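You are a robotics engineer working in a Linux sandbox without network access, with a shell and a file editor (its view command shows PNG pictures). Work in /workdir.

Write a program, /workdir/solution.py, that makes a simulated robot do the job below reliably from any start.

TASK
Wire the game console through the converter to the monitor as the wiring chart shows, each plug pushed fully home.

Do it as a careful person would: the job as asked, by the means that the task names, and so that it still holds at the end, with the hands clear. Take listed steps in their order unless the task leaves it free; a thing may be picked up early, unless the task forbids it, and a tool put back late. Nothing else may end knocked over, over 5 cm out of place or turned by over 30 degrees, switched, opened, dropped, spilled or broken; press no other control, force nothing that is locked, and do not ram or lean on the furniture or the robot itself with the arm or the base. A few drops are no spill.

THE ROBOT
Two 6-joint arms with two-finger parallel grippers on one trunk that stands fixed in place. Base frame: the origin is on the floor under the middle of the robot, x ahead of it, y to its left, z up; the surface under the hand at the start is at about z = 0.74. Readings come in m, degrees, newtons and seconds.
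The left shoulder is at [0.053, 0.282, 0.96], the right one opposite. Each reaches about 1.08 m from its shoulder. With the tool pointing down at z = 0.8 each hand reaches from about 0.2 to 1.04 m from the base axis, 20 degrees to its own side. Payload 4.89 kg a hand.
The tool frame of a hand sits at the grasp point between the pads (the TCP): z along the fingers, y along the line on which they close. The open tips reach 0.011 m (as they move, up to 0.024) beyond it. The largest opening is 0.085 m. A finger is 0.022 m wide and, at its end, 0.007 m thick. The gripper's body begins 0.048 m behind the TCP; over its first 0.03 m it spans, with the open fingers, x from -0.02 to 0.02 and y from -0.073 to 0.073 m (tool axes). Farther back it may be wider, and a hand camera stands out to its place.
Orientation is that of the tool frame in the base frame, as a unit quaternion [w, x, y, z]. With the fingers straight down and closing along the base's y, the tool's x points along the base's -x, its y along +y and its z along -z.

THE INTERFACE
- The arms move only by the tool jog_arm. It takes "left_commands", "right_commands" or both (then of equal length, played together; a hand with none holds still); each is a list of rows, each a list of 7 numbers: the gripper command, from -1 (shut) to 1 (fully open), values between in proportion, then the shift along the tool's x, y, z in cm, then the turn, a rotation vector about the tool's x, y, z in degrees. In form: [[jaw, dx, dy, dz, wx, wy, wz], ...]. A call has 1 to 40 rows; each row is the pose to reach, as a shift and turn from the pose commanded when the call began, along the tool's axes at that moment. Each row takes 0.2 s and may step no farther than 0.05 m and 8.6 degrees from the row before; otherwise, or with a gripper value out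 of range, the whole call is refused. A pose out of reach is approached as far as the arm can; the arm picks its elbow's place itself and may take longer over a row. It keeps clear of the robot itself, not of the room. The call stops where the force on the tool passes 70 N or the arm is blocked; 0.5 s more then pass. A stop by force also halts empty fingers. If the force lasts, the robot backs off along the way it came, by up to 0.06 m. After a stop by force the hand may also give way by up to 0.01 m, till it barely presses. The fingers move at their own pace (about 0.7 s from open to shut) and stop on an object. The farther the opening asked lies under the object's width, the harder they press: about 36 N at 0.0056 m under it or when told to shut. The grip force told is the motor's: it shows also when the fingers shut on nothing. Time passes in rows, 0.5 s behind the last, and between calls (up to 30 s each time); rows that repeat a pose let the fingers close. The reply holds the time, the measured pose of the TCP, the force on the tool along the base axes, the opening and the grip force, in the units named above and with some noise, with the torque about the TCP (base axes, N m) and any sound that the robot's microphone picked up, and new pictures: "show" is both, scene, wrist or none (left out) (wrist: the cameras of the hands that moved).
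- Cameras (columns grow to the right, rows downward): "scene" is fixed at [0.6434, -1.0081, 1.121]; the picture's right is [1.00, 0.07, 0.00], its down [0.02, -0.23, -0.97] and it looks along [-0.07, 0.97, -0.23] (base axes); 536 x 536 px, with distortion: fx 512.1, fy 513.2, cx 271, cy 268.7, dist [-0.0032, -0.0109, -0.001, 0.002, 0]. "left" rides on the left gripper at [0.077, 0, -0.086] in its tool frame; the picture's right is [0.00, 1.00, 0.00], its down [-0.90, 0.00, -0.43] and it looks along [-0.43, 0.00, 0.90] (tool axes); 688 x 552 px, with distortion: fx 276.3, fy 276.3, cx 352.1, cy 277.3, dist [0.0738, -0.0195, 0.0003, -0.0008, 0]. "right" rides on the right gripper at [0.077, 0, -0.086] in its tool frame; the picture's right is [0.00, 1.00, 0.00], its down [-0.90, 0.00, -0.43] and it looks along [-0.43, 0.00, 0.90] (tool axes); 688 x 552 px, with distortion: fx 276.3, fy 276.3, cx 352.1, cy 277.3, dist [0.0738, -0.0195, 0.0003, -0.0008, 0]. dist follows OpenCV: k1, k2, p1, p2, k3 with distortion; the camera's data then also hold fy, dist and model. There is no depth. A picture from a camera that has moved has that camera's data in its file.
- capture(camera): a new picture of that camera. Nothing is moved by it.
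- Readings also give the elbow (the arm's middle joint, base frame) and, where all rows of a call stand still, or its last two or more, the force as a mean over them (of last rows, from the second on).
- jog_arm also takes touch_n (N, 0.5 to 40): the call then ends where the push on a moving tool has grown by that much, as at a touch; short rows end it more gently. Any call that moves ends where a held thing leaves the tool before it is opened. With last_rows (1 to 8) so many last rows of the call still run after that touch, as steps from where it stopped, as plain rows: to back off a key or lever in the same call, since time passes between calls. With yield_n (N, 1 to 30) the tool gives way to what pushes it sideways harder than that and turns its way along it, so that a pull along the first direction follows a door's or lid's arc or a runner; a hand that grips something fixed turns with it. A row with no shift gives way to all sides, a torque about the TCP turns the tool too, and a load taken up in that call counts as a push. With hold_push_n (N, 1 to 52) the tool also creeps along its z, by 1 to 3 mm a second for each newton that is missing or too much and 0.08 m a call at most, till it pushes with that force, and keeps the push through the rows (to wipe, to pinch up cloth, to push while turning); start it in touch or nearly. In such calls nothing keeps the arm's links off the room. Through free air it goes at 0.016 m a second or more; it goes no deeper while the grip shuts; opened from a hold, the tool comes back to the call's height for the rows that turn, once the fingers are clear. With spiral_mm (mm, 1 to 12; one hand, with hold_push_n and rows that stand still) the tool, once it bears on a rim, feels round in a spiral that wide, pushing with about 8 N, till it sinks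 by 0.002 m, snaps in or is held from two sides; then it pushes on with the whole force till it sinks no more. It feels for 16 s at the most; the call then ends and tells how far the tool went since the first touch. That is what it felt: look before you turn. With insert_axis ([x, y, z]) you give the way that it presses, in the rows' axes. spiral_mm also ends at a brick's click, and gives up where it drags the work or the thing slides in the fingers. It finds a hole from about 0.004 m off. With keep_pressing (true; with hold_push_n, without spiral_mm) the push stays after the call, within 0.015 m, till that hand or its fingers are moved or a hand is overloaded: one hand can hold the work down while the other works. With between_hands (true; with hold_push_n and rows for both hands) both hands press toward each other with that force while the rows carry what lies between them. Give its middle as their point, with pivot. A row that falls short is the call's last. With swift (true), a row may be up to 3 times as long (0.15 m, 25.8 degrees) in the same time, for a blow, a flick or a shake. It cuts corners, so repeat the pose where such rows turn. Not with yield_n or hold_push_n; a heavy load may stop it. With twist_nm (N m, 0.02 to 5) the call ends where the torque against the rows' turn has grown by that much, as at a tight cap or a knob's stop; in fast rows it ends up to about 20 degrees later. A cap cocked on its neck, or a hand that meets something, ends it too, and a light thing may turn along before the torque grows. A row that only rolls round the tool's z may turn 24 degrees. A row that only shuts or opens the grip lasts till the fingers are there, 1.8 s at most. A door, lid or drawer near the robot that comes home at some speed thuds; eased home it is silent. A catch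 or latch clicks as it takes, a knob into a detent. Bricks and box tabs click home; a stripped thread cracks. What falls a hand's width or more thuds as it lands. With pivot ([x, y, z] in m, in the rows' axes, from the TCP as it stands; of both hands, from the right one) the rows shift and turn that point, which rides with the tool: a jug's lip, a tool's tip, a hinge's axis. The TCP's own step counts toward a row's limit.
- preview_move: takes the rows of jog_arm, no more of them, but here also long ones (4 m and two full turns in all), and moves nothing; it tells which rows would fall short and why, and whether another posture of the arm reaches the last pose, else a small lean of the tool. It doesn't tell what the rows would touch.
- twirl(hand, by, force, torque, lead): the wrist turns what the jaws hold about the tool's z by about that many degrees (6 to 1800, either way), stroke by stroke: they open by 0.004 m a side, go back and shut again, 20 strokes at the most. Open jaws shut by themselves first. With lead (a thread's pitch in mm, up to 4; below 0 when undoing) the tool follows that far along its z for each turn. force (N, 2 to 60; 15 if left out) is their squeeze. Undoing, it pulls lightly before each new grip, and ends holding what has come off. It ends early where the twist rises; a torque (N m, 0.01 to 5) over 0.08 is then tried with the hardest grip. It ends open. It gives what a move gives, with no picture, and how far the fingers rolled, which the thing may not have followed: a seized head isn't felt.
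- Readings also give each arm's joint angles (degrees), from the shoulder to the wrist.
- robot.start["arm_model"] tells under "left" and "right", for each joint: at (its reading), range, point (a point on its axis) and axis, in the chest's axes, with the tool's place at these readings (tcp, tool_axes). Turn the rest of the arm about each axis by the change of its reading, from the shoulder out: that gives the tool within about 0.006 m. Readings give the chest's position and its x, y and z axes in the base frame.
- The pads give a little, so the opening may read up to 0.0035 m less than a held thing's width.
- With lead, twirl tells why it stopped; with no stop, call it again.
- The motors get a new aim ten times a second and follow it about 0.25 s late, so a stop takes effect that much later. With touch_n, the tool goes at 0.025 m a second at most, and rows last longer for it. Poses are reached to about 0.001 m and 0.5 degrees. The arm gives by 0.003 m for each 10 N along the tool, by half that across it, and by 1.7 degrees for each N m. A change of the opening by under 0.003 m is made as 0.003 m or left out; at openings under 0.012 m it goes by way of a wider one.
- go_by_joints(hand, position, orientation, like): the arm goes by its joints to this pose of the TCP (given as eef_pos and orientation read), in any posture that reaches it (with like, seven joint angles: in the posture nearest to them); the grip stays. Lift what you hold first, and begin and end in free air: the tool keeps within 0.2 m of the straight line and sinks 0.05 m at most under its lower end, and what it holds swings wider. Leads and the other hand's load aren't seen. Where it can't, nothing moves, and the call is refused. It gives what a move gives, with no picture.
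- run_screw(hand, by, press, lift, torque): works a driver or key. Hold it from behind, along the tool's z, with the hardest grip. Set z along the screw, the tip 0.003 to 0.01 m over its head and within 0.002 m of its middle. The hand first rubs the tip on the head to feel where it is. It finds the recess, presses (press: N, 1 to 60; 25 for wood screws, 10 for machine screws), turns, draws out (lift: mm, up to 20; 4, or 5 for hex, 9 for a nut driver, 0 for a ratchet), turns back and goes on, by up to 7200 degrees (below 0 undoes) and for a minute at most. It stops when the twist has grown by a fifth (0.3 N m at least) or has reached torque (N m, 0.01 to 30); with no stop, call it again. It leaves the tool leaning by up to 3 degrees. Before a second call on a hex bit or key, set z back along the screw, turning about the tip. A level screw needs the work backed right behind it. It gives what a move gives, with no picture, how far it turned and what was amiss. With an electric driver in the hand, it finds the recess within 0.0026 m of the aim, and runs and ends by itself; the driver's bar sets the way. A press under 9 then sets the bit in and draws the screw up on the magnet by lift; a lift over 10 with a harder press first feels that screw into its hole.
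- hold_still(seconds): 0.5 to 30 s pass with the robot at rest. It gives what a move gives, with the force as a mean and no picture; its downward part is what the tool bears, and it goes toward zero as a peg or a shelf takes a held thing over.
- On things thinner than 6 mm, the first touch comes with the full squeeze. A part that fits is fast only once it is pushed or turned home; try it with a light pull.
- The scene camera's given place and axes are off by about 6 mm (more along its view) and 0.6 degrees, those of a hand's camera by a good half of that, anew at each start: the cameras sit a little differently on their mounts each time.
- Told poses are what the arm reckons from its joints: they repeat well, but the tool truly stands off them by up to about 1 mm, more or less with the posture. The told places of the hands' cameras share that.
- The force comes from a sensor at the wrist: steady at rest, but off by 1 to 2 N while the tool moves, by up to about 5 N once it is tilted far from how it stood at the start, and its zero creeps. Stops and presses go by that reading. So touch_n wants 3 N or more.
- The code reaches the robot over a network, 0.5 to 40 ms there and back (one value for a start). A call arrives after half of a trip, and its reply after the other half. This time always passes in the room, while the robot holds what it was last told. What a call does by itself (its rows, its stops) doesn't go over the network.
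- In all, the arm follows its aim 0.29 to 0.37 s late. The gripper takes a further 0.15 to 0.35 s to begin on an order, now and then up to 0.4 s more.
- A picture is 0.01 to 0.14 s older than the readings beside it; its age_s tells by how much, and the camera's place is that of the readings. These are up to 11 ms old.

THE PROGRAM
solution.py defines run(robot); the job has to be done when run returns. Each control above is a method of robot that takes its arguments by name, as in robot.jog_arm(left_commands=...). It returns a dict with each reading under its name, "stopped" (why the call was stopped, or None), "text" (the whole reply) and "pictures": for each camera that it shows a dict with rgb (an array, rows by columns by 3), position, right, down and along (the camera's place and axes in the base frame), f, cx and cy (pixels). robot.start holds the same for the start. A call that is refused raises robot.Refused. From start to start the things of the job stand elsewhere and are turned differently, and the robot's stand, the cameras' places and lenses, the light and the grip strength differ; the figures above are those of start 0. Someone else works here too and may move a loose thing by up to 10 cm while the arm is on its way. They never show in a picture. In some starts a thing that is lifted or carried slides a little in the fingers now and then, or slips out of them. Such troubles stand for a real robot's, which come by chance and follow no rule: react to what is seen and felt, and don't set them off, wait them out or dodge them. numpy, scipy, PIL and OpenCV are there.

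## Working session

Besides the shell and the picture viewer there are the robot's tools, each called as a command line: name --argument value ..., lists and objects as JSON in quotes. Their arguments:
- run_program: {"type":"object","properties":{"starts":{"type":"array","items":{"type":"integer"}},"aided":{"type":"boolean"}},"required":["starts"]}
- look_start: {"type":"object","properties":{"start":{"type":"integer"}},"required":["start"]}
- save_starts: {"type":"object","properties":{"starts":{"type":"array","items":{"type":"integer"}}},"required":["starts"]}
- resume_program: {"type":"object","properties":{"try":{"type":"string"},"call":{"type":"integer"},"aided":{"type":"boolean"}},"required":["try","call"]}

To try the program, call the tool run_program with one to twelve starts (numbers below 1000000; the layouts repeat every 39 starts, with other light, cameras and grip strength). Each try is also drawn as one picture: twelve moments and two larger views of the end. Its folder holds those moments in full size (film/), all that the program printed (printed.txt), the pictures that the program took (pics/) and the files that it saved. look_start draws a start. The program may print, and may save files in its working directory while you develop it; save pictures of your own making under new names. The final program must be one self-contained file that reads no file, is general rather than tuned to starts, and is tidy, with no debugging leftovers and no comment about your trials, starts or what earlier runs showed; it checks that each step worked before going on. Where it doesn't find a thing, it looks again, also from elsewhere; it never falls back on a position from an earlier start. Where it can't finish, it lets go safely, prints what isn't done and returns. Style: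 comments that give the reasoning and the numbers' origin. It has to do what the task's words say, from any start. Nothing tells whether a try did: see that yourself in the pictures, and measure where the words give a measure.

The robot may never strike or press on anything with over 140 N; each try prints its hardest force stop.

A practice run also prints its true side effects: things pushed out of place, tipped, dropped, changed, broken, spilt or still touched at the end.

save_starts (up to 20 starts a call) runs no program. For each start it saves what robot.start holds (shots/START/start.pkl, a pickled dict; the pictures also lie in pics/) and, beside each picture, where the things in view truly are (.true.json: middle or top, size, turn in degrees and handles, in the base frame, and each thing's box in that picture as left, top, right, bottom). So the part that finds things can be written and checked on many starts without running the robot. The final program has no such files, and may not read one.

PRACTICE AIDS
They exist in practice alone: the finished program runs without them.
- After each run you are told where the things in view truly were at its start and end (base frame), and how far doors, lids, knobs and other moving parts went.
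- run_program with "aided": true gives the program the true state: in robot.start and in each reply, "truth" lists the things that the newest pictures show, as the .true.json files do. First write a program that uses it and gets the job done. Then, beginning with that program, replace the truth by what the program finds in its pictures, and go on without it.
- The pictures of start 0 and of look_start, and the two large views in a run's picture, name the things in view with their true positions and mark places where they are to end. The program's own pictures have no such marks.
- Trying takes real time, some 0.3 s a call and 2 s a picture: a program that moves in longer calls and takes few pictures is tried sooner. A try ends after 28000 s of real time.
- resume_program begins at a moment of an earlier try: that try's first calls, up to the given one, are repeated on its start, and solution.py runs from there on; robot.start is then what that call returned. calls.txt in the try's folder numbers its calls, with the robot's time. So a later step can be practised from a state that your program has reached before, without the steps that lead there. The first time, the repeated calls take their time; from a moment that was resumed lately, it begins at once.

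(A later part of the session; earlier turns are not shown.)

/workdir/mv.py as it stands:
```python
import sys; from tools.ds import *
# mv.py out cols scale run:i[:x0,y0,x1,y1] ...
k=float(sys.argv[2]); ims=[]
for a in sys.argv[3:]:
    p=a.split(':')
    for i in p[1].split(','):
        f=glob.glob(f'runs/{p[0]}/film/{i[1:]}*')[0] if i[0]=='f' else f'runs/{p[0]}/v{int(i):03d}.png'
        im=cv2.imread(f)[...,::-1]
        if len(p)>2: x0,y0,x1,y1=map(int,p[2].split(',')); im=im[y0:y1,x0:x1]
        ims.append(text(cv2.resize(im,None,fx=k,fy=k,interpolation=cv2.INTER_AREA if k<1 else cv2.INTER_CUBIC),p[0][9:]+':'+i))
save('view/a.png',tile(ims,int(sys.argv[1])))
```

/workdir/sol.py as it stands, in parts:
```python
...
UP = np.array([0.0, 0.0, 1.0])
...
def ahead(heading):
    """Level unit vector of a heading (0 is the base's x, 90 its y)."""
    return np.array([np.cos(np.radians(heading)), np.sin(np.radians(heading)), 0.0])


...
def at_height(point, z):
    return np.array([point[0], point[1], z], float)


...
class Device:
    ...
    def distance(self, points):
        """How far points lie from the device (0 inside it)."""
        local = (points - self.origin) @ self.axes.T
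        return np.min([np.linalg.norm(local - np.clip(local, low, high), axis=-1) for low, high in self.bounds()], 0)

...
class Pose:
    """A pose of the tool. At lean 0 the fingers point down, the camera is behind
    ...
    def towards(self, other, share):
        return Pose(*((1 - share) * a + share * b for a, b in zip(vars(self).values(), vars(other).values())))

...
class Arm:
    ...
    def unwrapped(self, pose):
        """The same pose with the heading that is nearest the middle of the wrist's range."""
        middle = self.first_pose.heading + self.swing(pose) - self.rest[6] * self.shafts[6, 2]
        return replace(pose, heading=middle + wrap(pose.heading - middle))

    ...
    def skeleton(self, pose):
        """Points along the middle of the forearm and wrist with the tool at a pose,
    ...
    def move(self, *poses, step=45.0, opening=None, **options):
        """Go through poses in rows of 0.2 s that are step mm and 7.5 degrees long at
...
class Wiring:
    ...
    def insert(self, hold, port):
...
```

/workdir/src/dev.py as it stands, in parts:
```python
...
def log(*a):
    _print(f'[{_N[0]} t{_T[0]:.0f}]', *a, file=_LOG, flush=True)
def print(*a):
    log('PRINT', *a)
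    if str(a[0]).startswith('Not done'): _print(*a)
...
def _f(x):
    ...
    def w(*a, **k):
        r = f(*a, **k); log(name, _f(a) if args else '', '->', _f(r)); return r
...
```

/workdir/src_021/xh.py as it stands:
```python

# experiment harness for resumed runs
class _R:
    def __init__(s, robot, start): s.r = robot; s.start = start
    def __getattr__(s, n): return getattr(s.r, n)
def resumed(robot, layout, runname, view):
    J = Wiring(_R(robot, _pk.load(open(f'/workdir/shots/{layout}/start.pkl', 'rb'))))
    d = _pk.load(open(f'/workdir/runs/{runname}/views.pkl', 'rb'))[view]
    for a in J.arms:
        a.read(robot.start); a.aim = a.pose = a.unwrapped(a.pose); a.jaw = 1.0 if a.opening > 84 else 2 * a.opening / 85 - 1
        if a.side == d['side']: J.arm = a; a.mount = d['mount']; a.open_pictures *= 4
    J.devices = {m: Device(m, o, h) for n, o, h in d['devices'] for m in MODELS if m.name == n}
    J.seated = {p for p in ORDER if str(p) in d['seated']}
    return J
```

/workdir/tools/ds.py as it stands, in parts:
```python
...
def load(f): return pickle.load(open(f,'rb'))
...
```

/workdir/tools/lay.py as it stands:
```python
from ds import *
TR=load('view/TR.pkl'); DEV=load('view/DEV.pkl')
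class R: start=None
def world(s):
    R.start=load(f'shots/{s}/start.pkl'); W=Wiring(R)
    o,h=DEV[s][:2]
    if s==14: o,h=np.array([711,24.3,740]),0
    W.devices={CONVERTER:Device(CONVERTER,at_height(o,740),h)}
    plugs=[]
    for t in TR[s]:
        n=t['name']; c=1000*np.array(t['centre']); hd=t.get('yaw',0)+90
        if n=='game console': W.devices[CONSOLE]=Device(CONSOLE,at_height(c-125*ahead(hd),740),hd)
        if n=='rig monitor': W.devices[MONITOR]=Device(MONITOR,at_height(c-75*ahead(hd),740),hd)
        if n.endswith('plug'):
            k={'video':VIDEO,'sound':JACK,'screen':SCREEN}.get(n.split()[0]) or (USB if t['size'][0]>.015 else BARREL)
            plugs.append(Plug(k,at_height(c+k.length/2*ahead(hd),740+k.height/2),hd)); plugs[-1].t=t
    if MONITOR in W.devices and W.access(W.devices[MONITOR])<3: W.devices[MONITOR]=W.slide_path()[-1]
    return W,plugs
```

run_program --starts '[51,69,73,39,66,76]'

```text
start 51: the program ran to its end; ended at 416 s after 163 calls; force stops 0; side effects: none; picture: runs/024_start51/film.png
truly, at the start (base frame, m): video lead middle [0.413, 0.009, 0.743]; video lead plug middle [0.538, -0.054, 0.747], turned -104.0 degrees; video lead plug middle [0.553, 0.008, 0.747], turned -104.0 degrees; sound lead middle [0.409, -0.168, 0.73]; sound lead plug middle [0.585, -0.304, 0.746], turned -110.0 degrees; sound lead plug middle [0.607, -0.266, 0.746], turned -113.0 degrees; power lead middle [0.681, -0.196, 0.742]; power lead plug middle [0.561, -0.157, 0.746], turned 62.0 degrees; power lead plug middle [0.582, -0.118, 0.745], turned 62.0 degrees; screen lead middle [0.783, -0.171, 0.742]; screen lead plug middle [0.655, -0.109, 0.745], turned 55.0 degrees; screen lead plug middle [0.681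, -0.073, 0.745], turned 55.0 degrees; game console middle [0.625, 0.197, 0.774], turned -43.0 degrees; light switch rocker middle [0.837, 0.271, 1.193], turned to 7.0 degrees (shut -7.0, open 7.0)
truly, at the end (base frame, m): video lead middle [0.51, -0.074, 0.753]; video lead plug middle [0.649, -0.024, 0.774], turned -45.0 degrees; video lead plug middle [0.568, 0.054, 0.774], turned -43.0 degrees; sound lead middle [0.603, -0.206, 0.751]; sound lead plug middle [0.91, -0.274, 0.774], turned -44.0 degrees; sound lead plug middle [0.526, 0.103, 0.774], turned -43.0 degrees; power lead middle [0.657, -0.195, 0.756]; power lead plug middle [0.691, -0.061, 0.774], turned -45.0 degrees; power lead plug middle [0.79, -0.157, 0.774], turned -45.0 degrees; screen lead middle [0.792, -0.225, 0.754]; screen lead plug middle [0.869, -0.236, 0.774], turned -45.0 degrees; screen lead plug middle [0.725, -0.095, 0.774], turned -45.0 degrees; door lever middle [0.573, 0.589, 1.021], turned to -0.0 degrees (shut 0.0, open 40.0); door middle [0.369, 0.793, 0.999], turned to 0.0 degrees (shut 0.0, open 100.0)
truly, parts that move: light switch rocker turns from -7 (shut) to 7 (open) degrees: 7 at the start, 7 to 7 on the way, 7 at the end; door lever turns from 0 (shut) to 40 (open) degrees: -0 at the start, -0 to -0 on the way, -0 at the end; door turns from 0 (shut) to 100 (open) degrees: 0 at the start, 0 to 0 on the way, 0 at the end
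t 415.8 seated 8

start 69: the program ran to its end; ended at 470 s after 193 calls; force stops 0; side effects: none; picture: runs/024_start69/film.png
truly, at the start (base frame, m): video lead middle [0.45, -0.056, 0.742]; video lead plug middle [0.414, -0.191, 0.747], turned 178.0 degrees; video lead plug middle [0.478, -0.193, 0.747], turned 178.0 degrees; sound lead middle [0.226, -0.311, 0.737]; sound lead plug middle [0.263, -0.529, 0.746], turned -162.0 degrees; sound lead plug middle [0.307, -0.52, 0.746], turned -160.0 degrees; power lead middle [0.442, -0.477, 0.742]; power lead plug middle [0.365, -0.376, 0.746], turned 27.0 degrees; power lead plug middle [0.404, -0.356, 0.745], turned 27.0 degrees; screen lead middle [0.638, -0.663, 0.742]; screen lead plug middle [0.543, -0.557, 0.745], turned 33.0 degrees; screen lead plug middle [0.58, -0.533, 0.745], turned 33.0 degrees; rig monitor middle [0.717, -0.524, 0.852], turned -91.0 degrees; game console middle [0.649, -0.163, 0.774], turned -96.0 degrees; light switch rocker middle [0.834, -0.25, 1.193], turned to 7.0 degrees (shut -7.0, open 7.0); mug middle [0.72, -0.91, 0.787], turned 130.0 degrees
truly, at the end (base frame, m): video lead middle [0.363, -0.252, 0.754]; video lead plug middle [0.492, -0.326, 0.774], turned -90.0 degrees; video lead plug middle [0.5, -0.205, 0.774], turned -96.0 degrees; sound lead middle [0.303, -0.617, 0.734]; sound lead plug middle [0.635, -0.672, 0.774], turned -85.0 degrees; power lead middle [0.468, -0.484, 0.753]; power lead plug middle [0.496, -0.382, 0.773], turned -89.0 degrees; power lead plug middle [0.628, -0.504, 0.774], turned -88.0 degrees; screen lead middle [0.456, -0.575, 0.752]; screen lead plug middle [0.496, -0.43, 0.774], turned -90.0 degrees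; screen lead plug middle [0.631, -0.616, 0.774], turned -90.0 degrees; game console middle [0.649, -0.163, 0.774], turned -96.0 degrees; rig monitor middle [0.72, -0.586, 0.852], turned -88.0 degrees; light switch rocker middle [0.834, -0.25, 1.193], turned to 7.0 degrees (shut -7.0, open 7.0)
truly, parts that move: light switch rocker turns from -7 (shut) to 7 (open) degrees: 7 at the start, 7 to 7 on the way, 7 at the end
Not done: no plug in console SOUND OUT
t 470.1 seated 7

start 73: the program ran to its end; ended at 468 s after 201 calls; force stops 0; side effects: none; picture: runs/024_start73/film.png
truly, at the start (base frame, m): video lead middle [0.408, -0.073, 0.742]; video lead plug middle [0.41, -0.213, 0.747], turned -166.0 degrees; video lead plug middle [0.472, -0.198, 0.747], turned -166.0 degrees; sound lead middle [0.262, -0.119, 0.74]; sound lead plug middle [0.253, -0.342, 0.746], turned -177.0 degrees; sound lead plug middle [0.298, -0.34, 0.746], turned -177.0 degrees; power lead middle [0.473, -0.452, 0.742]; power lead plug middle [0.416, -0.348, 0.746], turned 9.0 degrees; power lead plug middle [0.454, -0.321, 0.745], turned 19.0 degrees; screen lead middle [0.462, -0.562, 0.743]; screen lead plug middle [0.412, -0.425, 0.745], turned 12.0 degrees; screen lead plug middle [0.461, -0.424, 0.745], turned 13.0 degrees; rig monitor middle [0.607, -0.611, 0.852], turned -92.0 degrees; game console middle [0.635, -0.16, 0.774], turned -90.0 degrees; light switch rocker middle [0.834, -0.25, 1.193], turned to 7.0 degrees (shut -7.0, open 7.0)
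truly, at the end (base frame, m): video lead middle [0.371, -0.228, 0.753]; video lead plug middle [0.492, -0.326, 0.774], turned -90.0 degrees; video lead plug middle [0.492, -0.216, 0.774], turned -90.0 degrees; sound lead middle [0.262, -0.119, 0.74]; sound lead plug middle [0.253, -0.342, 0.746], turned -177.0 degrees; sound lead plug middle [0.298, -0.34, 0.746], turned -176.0 degrees; power lead middle [0.39, -0.462, 0.756]; power lead plug middle [0.496, -0.382, 0.774], turned -90.0 degrees; power lead plug middle [0.522, -0.523, 0.774], turned -93.0 degrees; screen lead middle [0.376, -0.538, 0.755]; screen lead plug middle [0.496, -0.43, 0.774], turned -90.0 degrees; screen lead plug middle [0.516, -0.634, 0.774], turned -93.0 degrees
truly, parts that move: light switch rocker turns from -7 (shut) to 7 (open) degrees: 7 at the start, 7 to 7 on the way, 7 at the end
Not done: no plug in monitor SOUND IN, console SOUND OUT
t 467.6 seated 6

start 39: the program ran to its end; ended at 584 s after 249 calls; force stops 0; side effects: none; picture: runs/024_start39/film.png
truly, at the start (base frame, m): video lead middle [0.488, 0.18, 0.743]; video lead plug middle [0.479, 0.04, 0.747], turned -171.0 degrees; video lead plug middle [0.542, 0.05, 0.747], turned -171.0 degrees; sound lead middle [0.493, -0.089, 0.742]; sound lead plug middle [0.614, -0.259, 0.746], turned -162.0 degrees; sound lead plug middle [0.655, -0.246, 0.746], turned -162.0 degrees; power lead middle [0.688, -0.153, 0.742]; power lead plug middle [0.584, -0.095, 0.746], turned 65.0 degrees; power lead plug middle [0.603, -0.056, 0.745], turned 65.0 degrees; screen lead middle [0.818, -0.242, 0.742]; screen lead plug middle [0.724, -0.135, 0.745], turned 32.0 degrees; screen lead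 plug middle [0.762, -0.112, 0.745], turned 32.0 degrees; game console middle [0.602, 0.251, 0.774], turned -41.0 degrees; light switch rocker middle [0.837, 0.342, 1.193], turned to 7.0 degrees (shut -7.0, open 7.0); door lever middle [0.573, 0.66, 1.021], turned to -0.0 degrees (shut 0.0, open 40.0)
truly, at the end (base frame, m): video lead middle [0.534, 0.11, 0.757]; video lead plug middle [0.649, 0.046, 0.774], turned 135.0 degrees; video lead plug middle [0.577, 0.088, 0.772], turned -35.0 degrees; sound lead middle [0.619, -0.177, 0.749]; sound lead plug middle [0.912, -0.207, 0.774], turned -51.0 degrees; sound lead plug middle [0.528, 0.129, 0.774], turned -33.0 degrees; power lead middle [0.658, -0.113, 0.757]; power lead plug middle [0.691, 0.01, 0.773], turned -44.0 degrees; power lead plug middle [0.804, -0.078, 0.774], turned -51.0 degrees; screen lead middle [0.713, -0.19, 0.753]; screen lead plug middle [0.725, -0.025, 0.774], turned -45.0 degrees; screen lead plug middle [0.875, -0.166, 0.774], turned -51.0 degrees; door lever middle [0.573, 0.66, 1.021], turned to -0.0 degrees (shut 0.0, open 40.0); door middle [0.369, 0.864, 0.999], turned to 0.0 degrees (shut 0.0, open 100.0)
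truly, parts that move: light switch rocker turns from -7 (shut) to 7 (open) degrees: 7 at the start, 7 to 7 on the way, 7 at the end; door lever turns from 0 (shut) to 40 (open) degrees: -0 at the start, -0 to -0 on the way, -0 at the end; door turns from 0 (shut) to 100 (open) degrees: 0 at the start, 0 to 0 on the way, 0 at the end
t 583.6 seated 8

start 66: the program ran to its end; ended at 625 s after 270 calls; force stops 0; side effects: none; picture: runs/024_start66/film.png
truly, at the start (base frame, m): video lead middle [0.647, 0.132, 0.743]; video lead plug middle [0.644, -0.008, 0.747], turned -168.0 degrees; video lead plug middle [0.706, 0.005, 0.747], turned -168.0 degrees; sound lead middle [0.583, -0.051, 0.742]; sound lead plug middle [0.68, -0.252, 0.746], turned -148.0 degrees; sound lead plug middle [0.718, -0.229, 0.746], turned -148.0 degrees; power lead middle [0.747, -0.181, 0.743]; power lead plug middle [0.638, -0.117, 0.746], turned 51.0 degrees; power lead plug middle [0.666, -0.084, 0.745], turned 50.0 degrees; screen lead middle [0.913, -0.133, 0.742]; screen lead plug middle [0.775, -0.104, 0.745], turned 69.0 degrees; screen lead plug middle [0.79, -0.063, 0.745], turned 69.0 degrees; game console middle [0.73, 0.276, 0.774], turned -51.0 degrees; light switch rocker middle [0.908, 0.342, 1.193], turned to 7.0 degrees (shut -7.0, open 7.0); door lever middle [0.644, 0.66, 1.021], turned to -0.0 degrees (shut 0.0, open 40.0)
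truly, at the end (base frame, m): video lead middle [0.644, 0.129, 0.751]; video lead plug middle [0.72, 0.046, 0.774], turned -45.0 degrees; video lead plug middle [0.677, 0.163, 0.775], turned -48.0 degrees; sound lead middle [0.699, -0.099, 0.748]; sound lead plug middle [1.002, -0.186, 0.774], turned -45.0 degrees; sound lead plug middle [0.64, 0.216, 0.774], turned -49.0 degrees; power lead middle [0.744, -0.121, 0.758]; power lead plug middle [0.762, 0.01, 0.774], turned -45.0 degrees; power lead plug middle [0.88, -0.07, 0.774], turned -45.0 degrees; screen lead middle [0.841, -0.137, 0.749]; screen lead plug middle [0.796, -0.024, 0.774], turned -45.0 degrees; screen lead plug middle [0.815, -0.2, 0.751], turned -21.0 degrees; door lever middle [0.644, 0.66, 1.021], turned to -0.0 degrees (shut 0.0, open 40.0); door middle [0.44, 0.864, 0.999], turned to 0.0 degrees (shut 0.0, open 100.0)
truly, parts that move: light switch rocker turns from -7 (shut) to 7 (open) degrees: 7 at the start, 7 to 7 on the way, 7 at the end; door lever turns from 0 (shut) to 40 (open) degrees: -0 at the start, -0 to -0 on the way, -0 at the end; door turns from 0 (shut) to 100 (open) degrees: 0 at the start, 0 to 0 on the way, 0 at the end
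Not done: no plug in monitor INPUT B
t 625.1 seated 7

start 76: the program ran to its end; ended at 304 s after 138 calls; force stops 0; side effects: none; picture: runs/024_start76/film.png
truly, at the start (base frame, m): video lead middle [0.33, -0.079, 0.742]; video lead plug middle [0.326, -0.219, 0.747], turned -168.0 degrees; video lead plug middle [0.389, -0.207, 0.747], turned -168.0 degrees; sound lead middle [0.269, -0.24, 0.742]; sound lead plug middle [0.265, -0.458, 0.746], turned 174.0 degrees; sound lead plug middle [0.308, -0.463, 0.746], turned 174.0 degrees; power lead middle [0.384, -0.439, 0.742]; power lead plug middle [0.377, -0.333, 0.746], turned 24.0 degrees; power lead plug middle [0.417, -0.316, 0.745], turned 24.0 degrees; screen lead middle [0.442, -0.627, 0.742]; screen lead plug middle [0.401, -0.491, 0.745], turned 8.0 degrees; screen lead plug middle [0.445, -0.485, 0.745], turned 8.0 degrees; rig monitor middle [0.573, -0.603, 0.852], turned -84.0 degrees; game console middle [0.642, -0.159, 0.774], turned -90.0 degrees; door lever middle [0.872, 0.162, 1.021], turned to -0.0 degrees (shut 0.0, open 40.0); light switch rocker middle [0.834, -0.25, 1.193], turned to 7.0 degrees (shut -7.0, open 7.0)
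truly, at the end (base frame, m): video lead middle [0.38, -0.375, 0.762]; video lead plug middle [0.492, -0.326, 0.774], turned -90.0 degrees; video lead plug middle [0.411, -0.221, 0.747], turned -21.0 degrees; sound lead middle [0.27, -0.236, 0.742]; sound lead plug middle [0.265, -0.458, 0.746], turned 174.0 degrees; sound lead plug middle [0.346, -0.448, 0.746], turned -171.0 degrees; power lead middle [0.397, -0.455, 0.766]; power lead plug middle [0.496, -0.382, 0.774], turned -90.0 degrees; power lead plug middle [0.476, -0.528, 0.774], turned -84.0 degrees; screen lead middle [0.421, -0.549, 0.749]; screen lead plug middle [0.496, -0.43, 0.774], turned -90.0 degrees; screen lead plug middle [0.304, -0.577, 0.747], turned 28.0 degrees
truly, parts that move: door lever turns from 0 (shut) to 40 (open) degrees: -0 at the start, -0 to -0 on the way, -0 at the end; light switch rocker turns from -7 (shut) to 7 (open) degrees: 7 at the start, 7 to 7 on the way, 7 at the end
Not done: no plug in monitor SOUND IN, console VIDEO OUT, console SOUND OUT, monitor INPUT B
t 303.9 seated 4
```

```bash
cd /workdir; cat > sm <<'E'
#!/usr/bin/env python3
# sm RUN...: one-line story of a run
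import sys,re,glob,os
runs=[os.path.basename(r) for a in sys.argv[1:] for r in sorted(glob.glob(f'/workdir/runs/{a}'))]
for run in runs:
    parts=[[0,'',[]]]
    for l in open(f'/workdir/runs/{run}/log.txt'):
        out=parts[-1][2]
        m=re.match(r'\[(\d+) t\d+\] +(.*)',l)
        if not m:
            if 'Error' in l: out.append(l.strip())
            continue
        n,t=m.groups()
        if t.startswith('next_port'): w=t.split('-> ')[1].split(); parts.append([n,f'{w[0][:4]}.'+''.join(w[1:])[:5],[]])
        elif t.startswith('VIEW') and 'inspect' in t: out.append('v'+t.split()[1])
        elif t.startswith('clutter'):
            if int(t.split()[-1])>13: out.append('c'+t.split()[-1])
        elif t.startswith('plan_fetch'): out.append('nofetch' if t.endswith('None') else 'FETCH')
        elif t.startswith('push') and t.endswith('False'): out.append('nosnap')
        elif t.startswith('jab'): out.append('jab'+t.split('-> ')[1][0])
        elif t.startswith('PRINT'): out.append('['+t[6:].split(': ',1)[-1].replace('the ','')+']')
        elif t.startswith('see_to'): out.append(f'{n}SEE'+t[7:].split('->')[0])
        elif t.startswith('check'): out.append('check'+t.split('-> ')[1][0])
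        elif t.startswith('jog'):
            for k in ('spiral',"pop",'thud','leant','blocked','passed','SHORT'):
                if k in t: out.append(f'{k}@{n}!')
    txt=[]; last=None; rep=0
    for n,name,out in parts:
        key=(name,re.sub(r'\d+','',' '.join(out)))
        if key==last: txt.append('+'); continue
        last=key
        if all(re.fullmatch(r'v\d+',o) for o in out) and len(out)<3: txt.append(name[:2+len(name)//2] and '|'+name)
        else: txt.append(f'|{n} {name} '+' '.join(out))
    s=int(run.split('start')[1])
    print(f'{s}({s%39}):',' '.join(txt).replace('+ +','++').replace('+ +','++'))
E
./sm '024*'
```

```text
39(0):  |moni.SOUND |cons.SOUND |cons.VIDEO |50 conv.VIDEO v8 c358 FETCH v9 c23 [cord is caught] |74 conv.VIDEO v11 v12 c17 FETCH v13 c26 FETCH [fingers did not get down round lead] |90 conv.VIDEO v14 c28 FETCH [fingers did not get down round lead] ++ |105 moni.INPUT v17 spiral@119! c17 [plug did not find socket] |moni.INPUT |144 conv.SCREE v23 c83 FETCH v24 |168 moni.5VOUT v26 c34 FETCH v27 [plug slipped in fingers] |moni.5VOUT |conv.5VIN |219 conv.VIDEO v33 checkT
51(12):  |moni.SOUND |cons.SOUND |cons.VIDEO |52 conv.VIDEO v9 spiral@65! |68 moni.INPUT v11 FETCH v12 v13 |96 conv.SCREE v15 c42 FETCH v16 |moni.5VOUT |135 conv.5VIN v20 v21 checkT
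66(27):  |moni.SOUND |22 cons.VIDEO v5 spiral@35! nosnap jabF jabT SHORT@45! SHORT@46! |46 cons.SOUND v7 [device is no longer there] |cons.SOUND |conv.VIDEO |93 moni.INPUT v15 FETCH v16 c102 [plug slipped in fingers] |119 moni.INPUT v19 c145 [plug slipped in fingers] |134 moni.INPUT v22 [fingers did not close on plug] |142 moni.5VOUT v23 c53 FETCH v24 |conv.5VIN |conv.SCREE |198 moni.INPUT v31 v32 c69 FETCH v33 [fingers did not close on plug] |217 moni.INPUT v34 [fingers did not close on plug] +++++ |265 None. [no plug in monitor INPUT B]
69(30):  |11 moni.SOUND v3 FETCH v4 v5 FETCH v6 FETCH v7 |59 cons.SOUND SHORT@61! [hand did not arrive] + |62 cons.VIDEO v9 FETCH v10 |87 cons.SOUND SHORT@89! [hand did not arrive] ++ |conv.VIDEO |109 moni.INPUT v15 FETCH v16 |conv.SCREE |moni.5VOUT |165 conv.5VIN v22 spiral@178! |182 cons.SOUND SHORT@184! [hand did not arrive] ++++ |188 None. [no plug in console SOUND OUT]
73(34):  |5 moni.SOUND v2 FETCH [there is no clear way for arm] ++++ |11 moni.5VOUT v7 [plug slipped in fingers] |conv.VIDEO |37 cons.VIDEO v10 FETCH [fingers did not get down round lead] |42 cons.VIDEO v11 FETCH v12 FETCH v13 |75 cons.SOUND SHORT@77! [hand did not arrive] ++++ |81 moni.INPUT SHORT@82! SHORT@83! [an arm did not get out of way] |83 moni.INPUT v15 c23 FETCH v16 c18 FETCH v17 c30 FETCH v18 c19 |127 conv.SCREE v20 [hand cannot get above plug] |129 moni.5VOUT v21 c116 FETCH v22 |conv.5VIN |conv.SCREE |189 moni.SOUND v30 FETCH [there is no clear way for arm] ++++ |196 cons.SOUND [there is no clear way for arm] ++++ |196 None. [no plug in monitor SOUND IN, console SOUND OUT]
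76(37):  |7 moni.SOUND SHORT@9! [hand did not arrive] ++++ |13 cons.VIDEO SHORT@14! [an arm did not get out of way] ++ |16 cons.SOUND SHORT@17! [hand did not arrive] |17 cons.VIDEO SHORT@18! [an arm did not get out of way] |18 cons.SOUND SHORT@19! [hand did not arrive] |19 cons.VIDEO SHORT@20! [an arm did not get out of way] |20 cons.SOUND SHORT@21! [hand did not arrive] ++ |conv.VIDEO |39 moni.INPUT v5 [plug slipped in fingers] |54 conv.5VIN v8 c80 FETCH v9 |conv.SCREE |93 moni.5VOUT v13 c140 FETCH v14 |117 moni.INPUT v16 [hand cannot get above plug] |119 moni.INPUT [hand cannot get above plug] ++ |119 moni.SOUND SHORT@121! [hand did not arrive] ++++ |125 cons.VIDEO SHORT@126! [an arm did not get out of way] +++ |129 cons.SOUND SHORT@130! [hand did not arrive] |130 cons.VIDEO SHORT@131! [an arm did not get out of way] |131 cons.SOUND SHORT@132! [hand did not arrive] +++ |135 moni.INPUT [hand cannot get above plug] ++++ |135 None. SHORT@136! SHORT@137! [no plug in monitor SOUND IN, console VIDEO OUT, console SOUND OUT, monitor INPUT B]
```

```bash
cd /workdir; ./lg 024_start76 1 14 200 | grep -v search_dev; echo; ./lg 024_start69 58 62 200; echo; ./lg 024_start73 5 7 250;  ./lg 024_start73 75 77; cat tools/t29.py
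```

```text
[1] l 13 P[349,433,1140.1] h2.7 l0.1 F [0,-1,0.8] w 85.2 
[2] r 7 P[477,-315,1010.2] h19.8 l24.9 F [-0,0,0.2] w 85.2 
[3] VIEW 0 look_from
[4] r 10 P[330,-672,1009.4] h0.2 l25.1 F [0,0,0.1] w 85.2 
[5] VIEW 1 look_from
[6] r 11 P[359,-376,1009.3] h-0.0 l10.3 F [-0,0,-0.1] w 85.2 
[7] VIEW 2 look_from
[7] note_plugs -> (<video [330,-236.9] h-78 s0.88> <flat power [411,-302.5] h114 s0.88> <round power [370,-320.4] h114 s0.88> <sound [307,-474.6] h-96 s0.88> <video [393,-223.9] h-77 s0.87> <sound [26
[7] next_port -> monitor SOUND IN
[8] r 16 P[198,-676,1140.2] h-61.8 l-0.0 F [0,0,0.2] w 85.2 
[9] l 24 P[299,-139,945.7] h-63.3 l-0.2 F [0,-0,0.1] w 21.6 SHORT
[9] PRINT monitor SOUND IN: the hand did not arrive
[9] next_port -> monitor SOUND IN
[10] l 11 P[280,-134,936.3] h-66.5 l-0.2 F [0,0,0.2] w 21.6 SHORT
[10] PRINT monitor SOUND IN: the hand did not arrive
[10] next_port -> monitor SOUND IN
[11] l 11 P[263,-138,925.6] h-70.3 l-0.0 F [-0,-0,0.7] w 21.6 SHORT
[11] PRINT monitor SOUND IN: the hand did not arrive
[11] next_port -> monitor SOUND IN
[12] l 11 P[251,-154,913.4] h-74.4 l-0.2 F [0,0,0.0] w 21.6 SHORT
[12] PRINT monitor SOUND IN: the hand did not arrive
[12] next_port -> monitor SOUND IN
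[13] l 11 P[243,-200,895.8] h-80.1 l-0.1 F [0,0,-0.4] w 21.6 SHORT
[13] PRINT monitor SOUND IN: the hand did not arrive
[13] next_port -> console VIDEO OUT
[14] l 17 P[249,-162,910.3] h-75.5 l0.2 F [0,-0,0.2] w 85.2 SHORT
[14] PRINT console VIDEO OUT: an arm did not get out of the way
[14] next_port -> console VIDEO OUT

[58] r 1 P[631,-673,793.1] h1.1 l0.5 F [-0,0,-0.2] w 21.6 
[59] r 4 P[629,-672,854.2] h1.7 l0.9 F [-0,-0,-0.1] w 21.6 
[59] next_port -> console SOUND OUT
[60] r 14 P[144,-697,1140.2] h-73.4 l0.1 F [-0,0,-0.1] w 85.2 
[61] l 24 P[304,-147,961.9] h-25.8 l9.1 F [0,0,0.0] w 20.8 SHORT
[61] PRINT console SOUND OUT: the hand did not arrive
[61] next_port -> console SOUND OUT
[62] l 11 P[304,-148,961.2] h-25.9 l9.1 F [0,-0,-0.3] w 20.8 SHORT
[62] PRINT console SOUND OUT: the hand did not arrive
[62] next_port -> console VIDEO OUT

[5] VIEW 1 look_from
[5] note_plugs -> (<sound [298,-351.5] h-87 s0.88> <sound [254,-354.3] h-87 s0.87> <video [415,-230.1] h-75 s0.86> <video [477,-214.5] h-74 s0.86> <round power [414,-334.7] h100 s0.83> <screen [457,-409.7] h105 s0.81> <screen [409,-411.2] h102 s0.80>
[5] next_port -> monitor SOUND IN
[6] r 15 P[252,-324,857.6] h-87.2 l15.0 F [-0,0,0.4] w 20.9 
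[7] VIEW 2 inspect
[7] note_plugs -> (<sound [253,-354.7] h-87 s0.92> <sound [299,-352.0] h-86 s0.90> <round power [415,-336.6] h100 s0.87> <flat power [451,-308.5] h108 s0.80> <screen [458,-411.0] h103 s0.76> <screen [410,-412.9] h100 s0.62>)
[7] clutter <sound [253,-354.7] h-87 s0.92> 0
[7] plan_fetch -> (left P[253,-339,767.8] h-87.0 l0.0 11.30 [-1,20,0.0])
[7] PRINT monitor SOUND IN: there is no clear way for the arm
[7] next_port -> monitor SOUND IN
[75] r 4 P[482,-216,853.7] h0.1 l30.9 F [0,2,0.5] w 43.6 
[75] next_port -> console SOUND OUT
[76] r 21 P[188,-681,1139.0] h-64.0 l-0.0 F [0,0,-0.2] w 85.0 
[77] l 21 P[304,-303,876.2] h-79.6 l-0.2 F [0,-0,-0.4] w 22.0 SHORT
[77] PRINT console SOUND OUT: the hand did not arrive
[77] next_port -> console SOUND OUT
from lay import *
import inspect,textwrap
src=textwrap.dedent(inspect.getsource(Arm.skeleton)); src=src[:src.index('    play =')]+'    return angles,joints\n'; exec(src.replace('def skeleton','def ik'))
if __name__=='__main__':
  for s,P in ((34,[(257,-373,900,-85,0),(254,-374,897,-87,0),(238,-453,961,-80,0),(247,-414,930,-84,0),(253,-340,768,-87,0)]),(30,[(280,-510,940,19,10),(280,-516,940,20,10)])):
    W,_=world(s); a=W.arms[0]
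    print(a.base.round(),a.limits.round().tolist(),a.parked.place.round())
    for p in P:
        an,j=ik(a,a.unwrapped(Pose(np.array(p[:3],float),*p[3:]))); print(p,an.round(),np.round(j[1:]).astype(int).tolist())
```

```bash
cd /workdir; cat src/x5.py; cat > src/x7.py <<'E'
def _pv(robot, arm, poses):
    axes = arm.aim.axes
    rows = [[arm.jaw, *((p.place - arm.aim.place) @ axes / 10).tolist(), *Rotation.from_matrix(axes.T @ p.axes).as_rotvec(degrees=True).tolist()] for p in poses]
    return robot.preview_move(**{arm.side + '_commands': rows})['text']
def _run(robot):
    J = resumed(robot, 37, '024_start76', 2); R, L = J.arms
    log(robot.start['text'][:900])
    log('aims', _f(R.aim), _f(L.aim))
    goal = L.unwrapped(Pose(np.array([262., -470, 850]), -96))
    for name, pk in (('now', None), ('out', Pose(np.array([260., -900, 1140]), -67)), ('back', Pose(np.array([-80., -800, 1140]), -110))):
        if pk is not None: R.move(R.unwrapped(pk))
        log(name, _f(R.pose), R.reply['right_elbow'], _pv(robot, L, [L.aim.towards(goal, s) for s in np.linspace(0.1, 1, 19)]))
    L.move(goal); log(L.reply['text'][:900])
E
./build.sh src/dev.py src/xh.py src/x7.py
```

```text
def run(robot):
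    J = Wiring(robot); J.park(J.arms[1]); arm = J.arms[0]; out = []
    arm.move(Pose(arm.base + [420, 0, 0], 0.0))
    for b, z, h, lean in itertools.product((-55, -25, 5, 35), (767, 830, 900, 1010, 1140), (-90, 0, 90, 160), (-20, 0, 20)):
        poses = [arm.unwrapped(Pose(at_height(arm.base + r * ahead(b), z), b + h, lean)) for r in range(380, 170, -10)]
        poses = [arm.aim.towards(poses[0], s) for s in (.25, .5, .75)] + poses
        axes = arm.aim.axes
        rows = [[1, *((p.place - arm.aim.place) @ axes / 10).tolist(), *Rotation.from_matrix(axes.T @ p.axes).as_rotvec(degrees=True).tolist()] for p in poses]
        try: t = robot.preview_move(right_commands=rows)['text']
        except Exception as e: t = 'ERR ' + str(e)
        out.append((b, z, h, lean, t))
    _pk.dump(out, open('prev.pkl', 'wb'))
```

resume_program --try "024_start76" --call 8

```text
start 76: the program ran to its end; ended at 38 s after 6 calls; force stops 0; side effects: none; picture: runs/025_start76/film.png
truly, at the start (base frame, m): video lead middle [0.33, -0.079, 0.742]; video lead plug middle [0.326, -0.219, 0.747], turned -168.0 degrees; video lead plug middle [0.389, -0.207, 0.747], turned -168.0 degrees; sound lead middle [0.269, -0.24, 0.742]; sound lead plug middle [0.265, -0.458, 0.746], turned 174.0 degrees; sound lead plug middle [0.308, -0.463, 0.746], turned 174.0 degrees; power lead middle [0.384, -0.439, 0.742]; power lead plug middle [0.377, -0.333, 0.746], turned 24.0 degrees; power lead plug middle [0.417, -0.316, 0.745], turned 24.0 degrees; screen lead middle [0.442, -0.627, 0.742]; screen lead plug middle [0.401, -0.491, 0.745], turned 8.0 degrees; screen lead plug middle [0.445, -0.485, 0.745], turned 8.0 degrees; rig monitor middle [0.573,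 -0.603, 0.852], turned -84.0 degrees; game console middle [0.642, -0.159, 0.774], turned -90.0 degrees; door lever middle [0.872, 0.162, 1.021], turned to -0.0 degrees (shut 0.0, open 40.0); light switch rocker middle [0.834, -0.25, 1.193], turned to 7.0 degrees (shut -7.0, open 7.0)
truly, at the end (base frame, m): video lead middle [0.33, -0.079, 0.742]; video lead plug middle [0.326, -0.219, 0.747], turned -168.0 degrees; video lead plug middle [0.389, -0.207, 0.747], turned -168.0 degrees; sound lead middle [0.269, -0.24, 0.742]; sound lead plug middle [0.265, -0.458, 0.746], turned 174.0 degrees; sound lead plug middle [0.308, -0.463, 0.746], turned 174.0 degrees; power lead middle [0.384, -0.439, 0.742]; power lead plug middle [0.377, -0.333, 0.746], turned 24.0 degrees; power lead plug middle [0.417, -0.316, 0.745], turned 24.0 degrees; screen lead middle [0.442, -0.627, 0.742]; screen lead plug middle [0.401, -0.491, 0.745], turned 8.0 degrees; screen lead plug middle [0.445, -0.485, 0.745], turned 8.0 degrees; rig monitor middle [0.573, -0.603, 0.852], turned -84.0 degrees
truly, parts that move: door lever turns from 0 (shut) to 40 (open) degrees: -0 at the start, -0 to -0 on the way, -0 at the end; light switch rocker turns from -7 (shut) to 7 (open) degrees: 7 at the start, 7 to 7 on the way, 7 at the end
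t 37.6 seated 0
```

```bash
cd /workdir; grep -v "^\(left\|right\)_\(force\|wrist\|grip\|grasp\|orient\)" runs/025_start76/log.txt | cut -c1-700; ls runs/025_start76/film
```

```text
[0 t0] t: 28.1
left_eef_pos: [0.3496, 0.4343, 1.1403]
left_joint angles: [-30.3, -32.7, 0.0, 113.2, 80.6, 90.0, -27.6]
left_elbow: [-0.135, 0.2979, 1.3178]
right_eef_pos: [0.1985, -0.6761, 1.1401]
right_joint angles: [-89.0, -32.5, 0.0, 113.1, 80.6, 90.0, -27.2]
right_elbow: [0.0631, -0.192, 1.3179]
right joints allow a turn about the tool's z of: [200.0, -140.0]
chest position: [-0.0, 0.0002, 0.96]
chest axes: [[1.0, 0.0, 0.0], [0.0, 1.0, -0.0001], [0.0, 0.0001, 1.0]]
[0 t0] aims P[198.5, -676.1, 1140.1] h-61.8 l-0.0 P[349.6, 434.3, 1140.3] h2.7 l0.1
[0 t0] now P[198.5, -676.1, 1140.1] h-61.8 l-0.0 [0.0631, -0.192, 1.3179] left hand would fall short: row 12, 13, 14, 15, 16, 17, 18, 19 (row 12: the arm would meet the other arm; short by 0.031 m and 3.0 degrees; no clear posture reaches the last pose from here)
[1 t30]   jog r 7  P[260.1, -900.2, 1139.5] h-67.0 l-0.0 F [0.2, -0.1, -0.1] w 85.2   
[1 t30] out P[260.1, -900.2, 1139.5] h-67.0 l-0.0 [0.0681, -0.4299, 1.3849] left hand would fall short: row 16, 17, 18, 19 (row 16: the arm would meet the other arm; short by 0.048 m and 5.0 degrees; no clear posture reaches the last pose from here)
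[2 t33]   jog r 9  P[-80.8, -799.6, 1140.3] h-110.1 l-0.0 F [-0.0, 0.3, -0.4] w 85.2   
[2 t33] back P[-80.8, -799.6, 1140.3] h-110.1 l-0.0 [0.1359, -0.3401, 1.3709] left hand would fall short: row 18, 19 (row 18: the arm would meet the other arm; short by 0.022 m and 2.0 degrees; no clear posture reaches the last pose from here)
[3 t38]   jog l 23  P[265.3, -405.1, 871.3] h-89.0 l-0.0 F [0.4, 0.2, 0.0] w 85.2   SHORT
[3 t38] t: 37.6
left_eef_pos: [0.2653, -0.4051, 0.8713]
left_joint angles: [66.9, 56.8, 0.0, 44.8, 101.7, 89.9, -22.1]
left_elbow: [0.193, 0.0901, 1.1919]
left hand out of reach, approached as far as the arm can: row 21 (row 21: the arm would meet the other arm; short by 0.026 m and 3.0 degrees)
right_eef_pos: [-0.0806, -0.7996, 1.1405]
right_joint angles: [-129.7, -15.0, 0.0, 103.2, 88.2, 89.9, -19.6]
right_elbow: [0.1359, -0.3401, 1.3709]
left joints allow a turn about the tool's z of: [0.0, 0.0]
chest position: [-0.0001, 0.0002, 0.96]
chest axes: [[1.0, -0.0001, 0.0001], [0.0001
00_0s.png
01_5s.png
02_5s.png
03_15s.png
04_15s.png
05_21s.png
06_21s.png
07_28s.png
08_28s.png
09_38s.png
10_38s.png
11_38s.png
```

```bash
cd /workdir; cat > tools/t30.py <<'E'
from t29 import *
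import pickle
def full(a,p):
    p=a.unwrapped(p); an,j=ik(a,p); j=np.array(j)
    sh=Rotation.from_rotvec(a.shafts[0]*(an[0]-a.rest[0]),degrees=True).apply(a.shafts[1])
    side=sh*np.sign(sh@np.cross(UP,j[4]-j[0]))
    return dict(upper=np.linspace(j[1],j[3],9)+138*side, fore=np.linspace(j[3],j[4],9), wrist=j[5:], hand=np.linspace(j[6],p.place,6)),j,an
if __name__=='__main__':
  for s,l,r in ((37,(299,-139,946,-63,0),(198,-676,1140,-62,0)),(37,(243,-200,896,-80,0),(198,-676,1140,-62,0)),(30,(304,-147,962,-26,9),(144,-697,1140,-73,0)),(34,(304,-303,876,-80,0),(188,-681,1139,-64,0)),(37,(265,-405,871,-89,0),(-81,-800,1140,-110,0))):
    R.start=load(f'shots/{s}/start.pkl'); W=Wiring(R)
    A,j,an=full(W.arms[1],Pose(np.array(l[:3],float),*l[3:])); B,k,_=full(W.arms[0],Pose(np.array(r[:3],float),*r[3:]))
    print(sorted((round(spatial.distance.cdist(A[a],B[b]).min()),a,b) for a in A for b in B)[:3], an.round())
  print(j.round().tolist(),k.round().tolist(),W.arms[0].shafts.round(2).tolist())
E
python tools/t30.py
```

```text
[(172, 'hand', 'upper'), (172, 'wrist', 'upper'), (257, 'wrist', 'fore')] [ 54.  19.   0.  97. 116.  90.  -9.]
[(146, 'hand', 'upper'), (146, 'wrist', 'upper'), (226, 'fore', 'upper')] [ 62.  27.  -0.  93. 121.  90. -18.]
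[(194, 'hand', 'upper'), (194, 'wrist', 'upper'), (222, 'wrist', 'fore')] [ 56.  17.  -0. 100. 125.  95.  30.]
[(72, 'hand', 'upper'), (72, 'wrist', 'upper'), (180, 'fore', 'upper')] [ 61.  43.   0.  70. 113.  90. -19.]
[(157, 'hand', 'upper'), (157, 'wrist', 'upper'), (266, 'fore', 'upper')] [ 67.  57.   0.  45. 102.  90. -22.]
[[60.0, 420.0, 960.0], [-67.0, 366.0, 960.0], [-67.0, 366.0, 960.0], [192.0, 90.0, 1193.0], [343.0, -263.0, 1113.0], [226.0, -313.0, 1113.0], [265.0, -405.0, 1013.0]] [[60.0, -420.0, 960.0], [166.0, -508.0, 960.0], [166.0, -508.0, 960.0], [135.0, -340.0, 1371.0], [-115.0, -642.0, 1382.0], [-17.0, -723.0, 1382.0], [-81.0, -800.0, 1282.0]] [[0.0, 0.0, 1.0], [0.65, 0.76, 0.0], [0.0, 0.0, 0.0], [0.65, 0.76, 0.0], [-0.65, -0.76, 0.0], [-0.76, 0.65, -0.0], [-0.0, -0.0, -1.0]]
```

```bash
cd /workdir; sed -i 's/upper=np.linspace(j\[1\],j\[3\],9)+138\*side/upper=np.linspace(j[1],j[3]+j[1]-j[0],9)/; s/fore=np.linspace(j\[3\],j\[4\],9), wrist=j\[5:\]/fore=np.linspace(j[3],j[4],9), elbow=j[3:4], wrist=np.linspace(j[4],j[5],4), w2=j[6:]/' tools/t30.py; python tools/t30.py | head -5
```

```text
[(185, 'wrist', 'upper'), (193, 'hand', 'upper'), (193, 'w2', 'upper')] [ 54.  19.   0.  97. 116.  90.  -9.]
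[(150, 'hand', 'upper'), (150, 'w2', 'upper'), (162, 'wrist', 'upper')] [ 62.  27.  -0.  93. 121.  90. -18.]
[(195, 'hand', 'upper'), (195, 'w2', 'upper'), (218, 'wrist', 'upper')] [ 56.  17.  -0. 100. 125.  95.  30.]
[(105, 'wrist', 'upper'), (125, 'hand', 'upper'), (125, 'w2', 'upper')] [ 61.  43.   0.  70. 113.  90. -19.]
[(126, 'hand', 'upper'), (126, 'w2', 'upper'), (165, 'wrist', 'upper')] [ 67.  57.   0.  45. 102.  90. -22.]
```

```bash
cd /workdir; python - <<'E'
import sys; sys.path.insert(0,'tools')
from lay import *
W,_=world(34); a=W.arms[0]
for lean,roll in ((0,0),(15,0),(30,0),(-30,0),(0,8),(0,15),(0,25),(15,15),(30,8),(30,15)):
    row=[]
    for z in (767,800,830,860,900,940,1010,1140):
        ok=[r for r in range(380,120,-5) if a.skeleton(a.unwrapped(Pose(at_height(a.base+r*ahead(0),z),-90,lean,roll))) is not None]
        row.append(min(ok))
    print(lean,roll,row)
print(Pose(UP,-90,0,15).axes[:,2])
E
```

```text
0 0 [295, 280, 260, 230, 235, 245, 255, 250]
15 0 [290, 280, 265, 240, 220, 235, 250, 245]
30 0 [275, 270, 255, 235, 190, 205, 220, 225]
-30 0 [255, 235, 205, 180, 195, 205, 215, 200]
0 8 [330, 320, 305, 280, 265, 275, 290, 285]
0 15 [360, 355, 340, 325, 285, 300, 315, 315]Traceback (most recent call last):
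  File "<stdin>", line 8, in <module>
ValueError: min() iterable argument is empty
```

```bash
cd /workdir; python mv.py 5 0.46 024_start39:1,7,8,9,10,11,13,14,33,34 024_start66:3,5,6,7,8,15,16,17,19,22; ./lg 024_start39 50 74 130 | grep -v note_pl; ./lg 024_start39 219 240 130 | grep -E "offset|pick|snap|push"
```

```text
[50] r 4 P[552,107,852.4] h49.5 l0.9 F [0,0,-1.0] w 44.0 
[50] next_port -> converter VIDEO IN
[51] r 20 P[483,0,831.3] h-82.1 l0.3 F [0,-0,-0.1] w 44.0 
[52] VIEW 8 inspect
[52] clutter <video [481,20.5] h-81 s0.81> 358
[52] plan_fetch -> (right P[479,35,766.5] h-81.0 l0.0 34.00 [69,-7,0.0])
[53] r 5 P[479,35,782.8] h-81.1 l-0.2 F [0,-0,0.3] w 44.0 
[54] r 6 T7 P[479,35,765.9] h-81.1 l-0.2 F [-0,0,-0.6] w 44.0 
[55] r 1 P[479,35,766.0] h-81.1 l-0.2 F [-0,0,-0.4] w 34.0 
[56] r 9 T7 P[548,28,776.3] h-80.9 l-0.1 F [-1,-2,-1.3] w 34.0 
[57] r 4 T6 P[548,28,766.8] h-81.0 l-0.2 F [-0,-1,-0.2] w 34.0 
[58] r 1 P[548,28,766.8] h-81.0 l-0.2 F [0,0,0.0] w 44.0 
[59] r 4 P[548,30,826.3] h-81.0 l-0.2 F [-0,0,0.1] w 44.0 
[60] r 4 P[554,-6,831.4] h-81.0 l0.2 F [-0,-0,0.5] w 44.0 
[61] VIEW 9 inspect
[61] clutter <video [554,14.5] h-59 s0.93> 9
[61] approach -> (<video [554,14.5] h-59 s0.93> H(video l0 [-15,0,19.0]) False)
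[62] r 7 P[546,27,782.5] h-58.9 l0.2 F [-0,-0,-0.7] w 44.0 
[63] r 5 T7 P[546,27,766.4] h-58.9 l0.2 F [-0,0,0.6] w 44.0 
[64] r 1 P[546,27,766.5] h-58.9 l0.2 F [-0,0,0.5] w 34.0 
[65] r 10 T25 P[547,28,762.9] h-59.0 l-0.1 F [0,0,-0.9] w 34.0 TOUCH
[65] pick -> H(video l0 [-15,0,15.4])
[66] r 3 T7 P[545,27,825.2] h-59.0 l-0.1 F [-1,0,-2.2] w 34.0 
[67] r 17 T7 P[604,28,838.3] h15.8 l8.4 F [-0,2,-2.4] w 34.0 TOUCH
[68] r 7 T15 P[632,4,837.7] h39.1 l11.5 F [0,8,-3.5] w 34.8 TOUCH
[69] r 5 T10 P[580,-18,838.4] h42.6 l3.3 F [3,8,-3.9] w 34.8 TOUCH
[70] VIEW 10 lay_down
[70] clutter <video [592,-7.0] h43 s1.00> 23
[71] r 7 T10 P[613,-28,840.9] h43.2 l2.2 F [0,2,-1.8] w 38.8 TOUCH
[72] r 21 T6 P[613,-30,794.6] h43.2 l2.0 F [-0,0,2.8] w 38.8 TOUCH
[73] r 1 P[612,-29,793.7] h43.2 l2.0 F [-0,1,-0.5] w 43.6 
[74] r 4 P[610,-32,853.4] h43.2 l2.1 F [0,-0,-0.8] w 43.6 
[74] lay_down -> None
[74] PRINT converter VIDEO IN: the cord is caught
[74] next_port -> converter VIDEO IN
[226] pick -> H(video l0 [-15,0,17.0])
[232] offset -> (0.66 -0.96 0.34)
[235] r 8 T25 P[651,49,790.7] h44.8 l-0.4 F [-19,1,1.3] w 34.0 {'heard': 'snap'} 
[235] push -> True
[240] offset -> (0.81 -1.10 1.56)
[240] offset -> (0.85 -0.11 0.02)
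```

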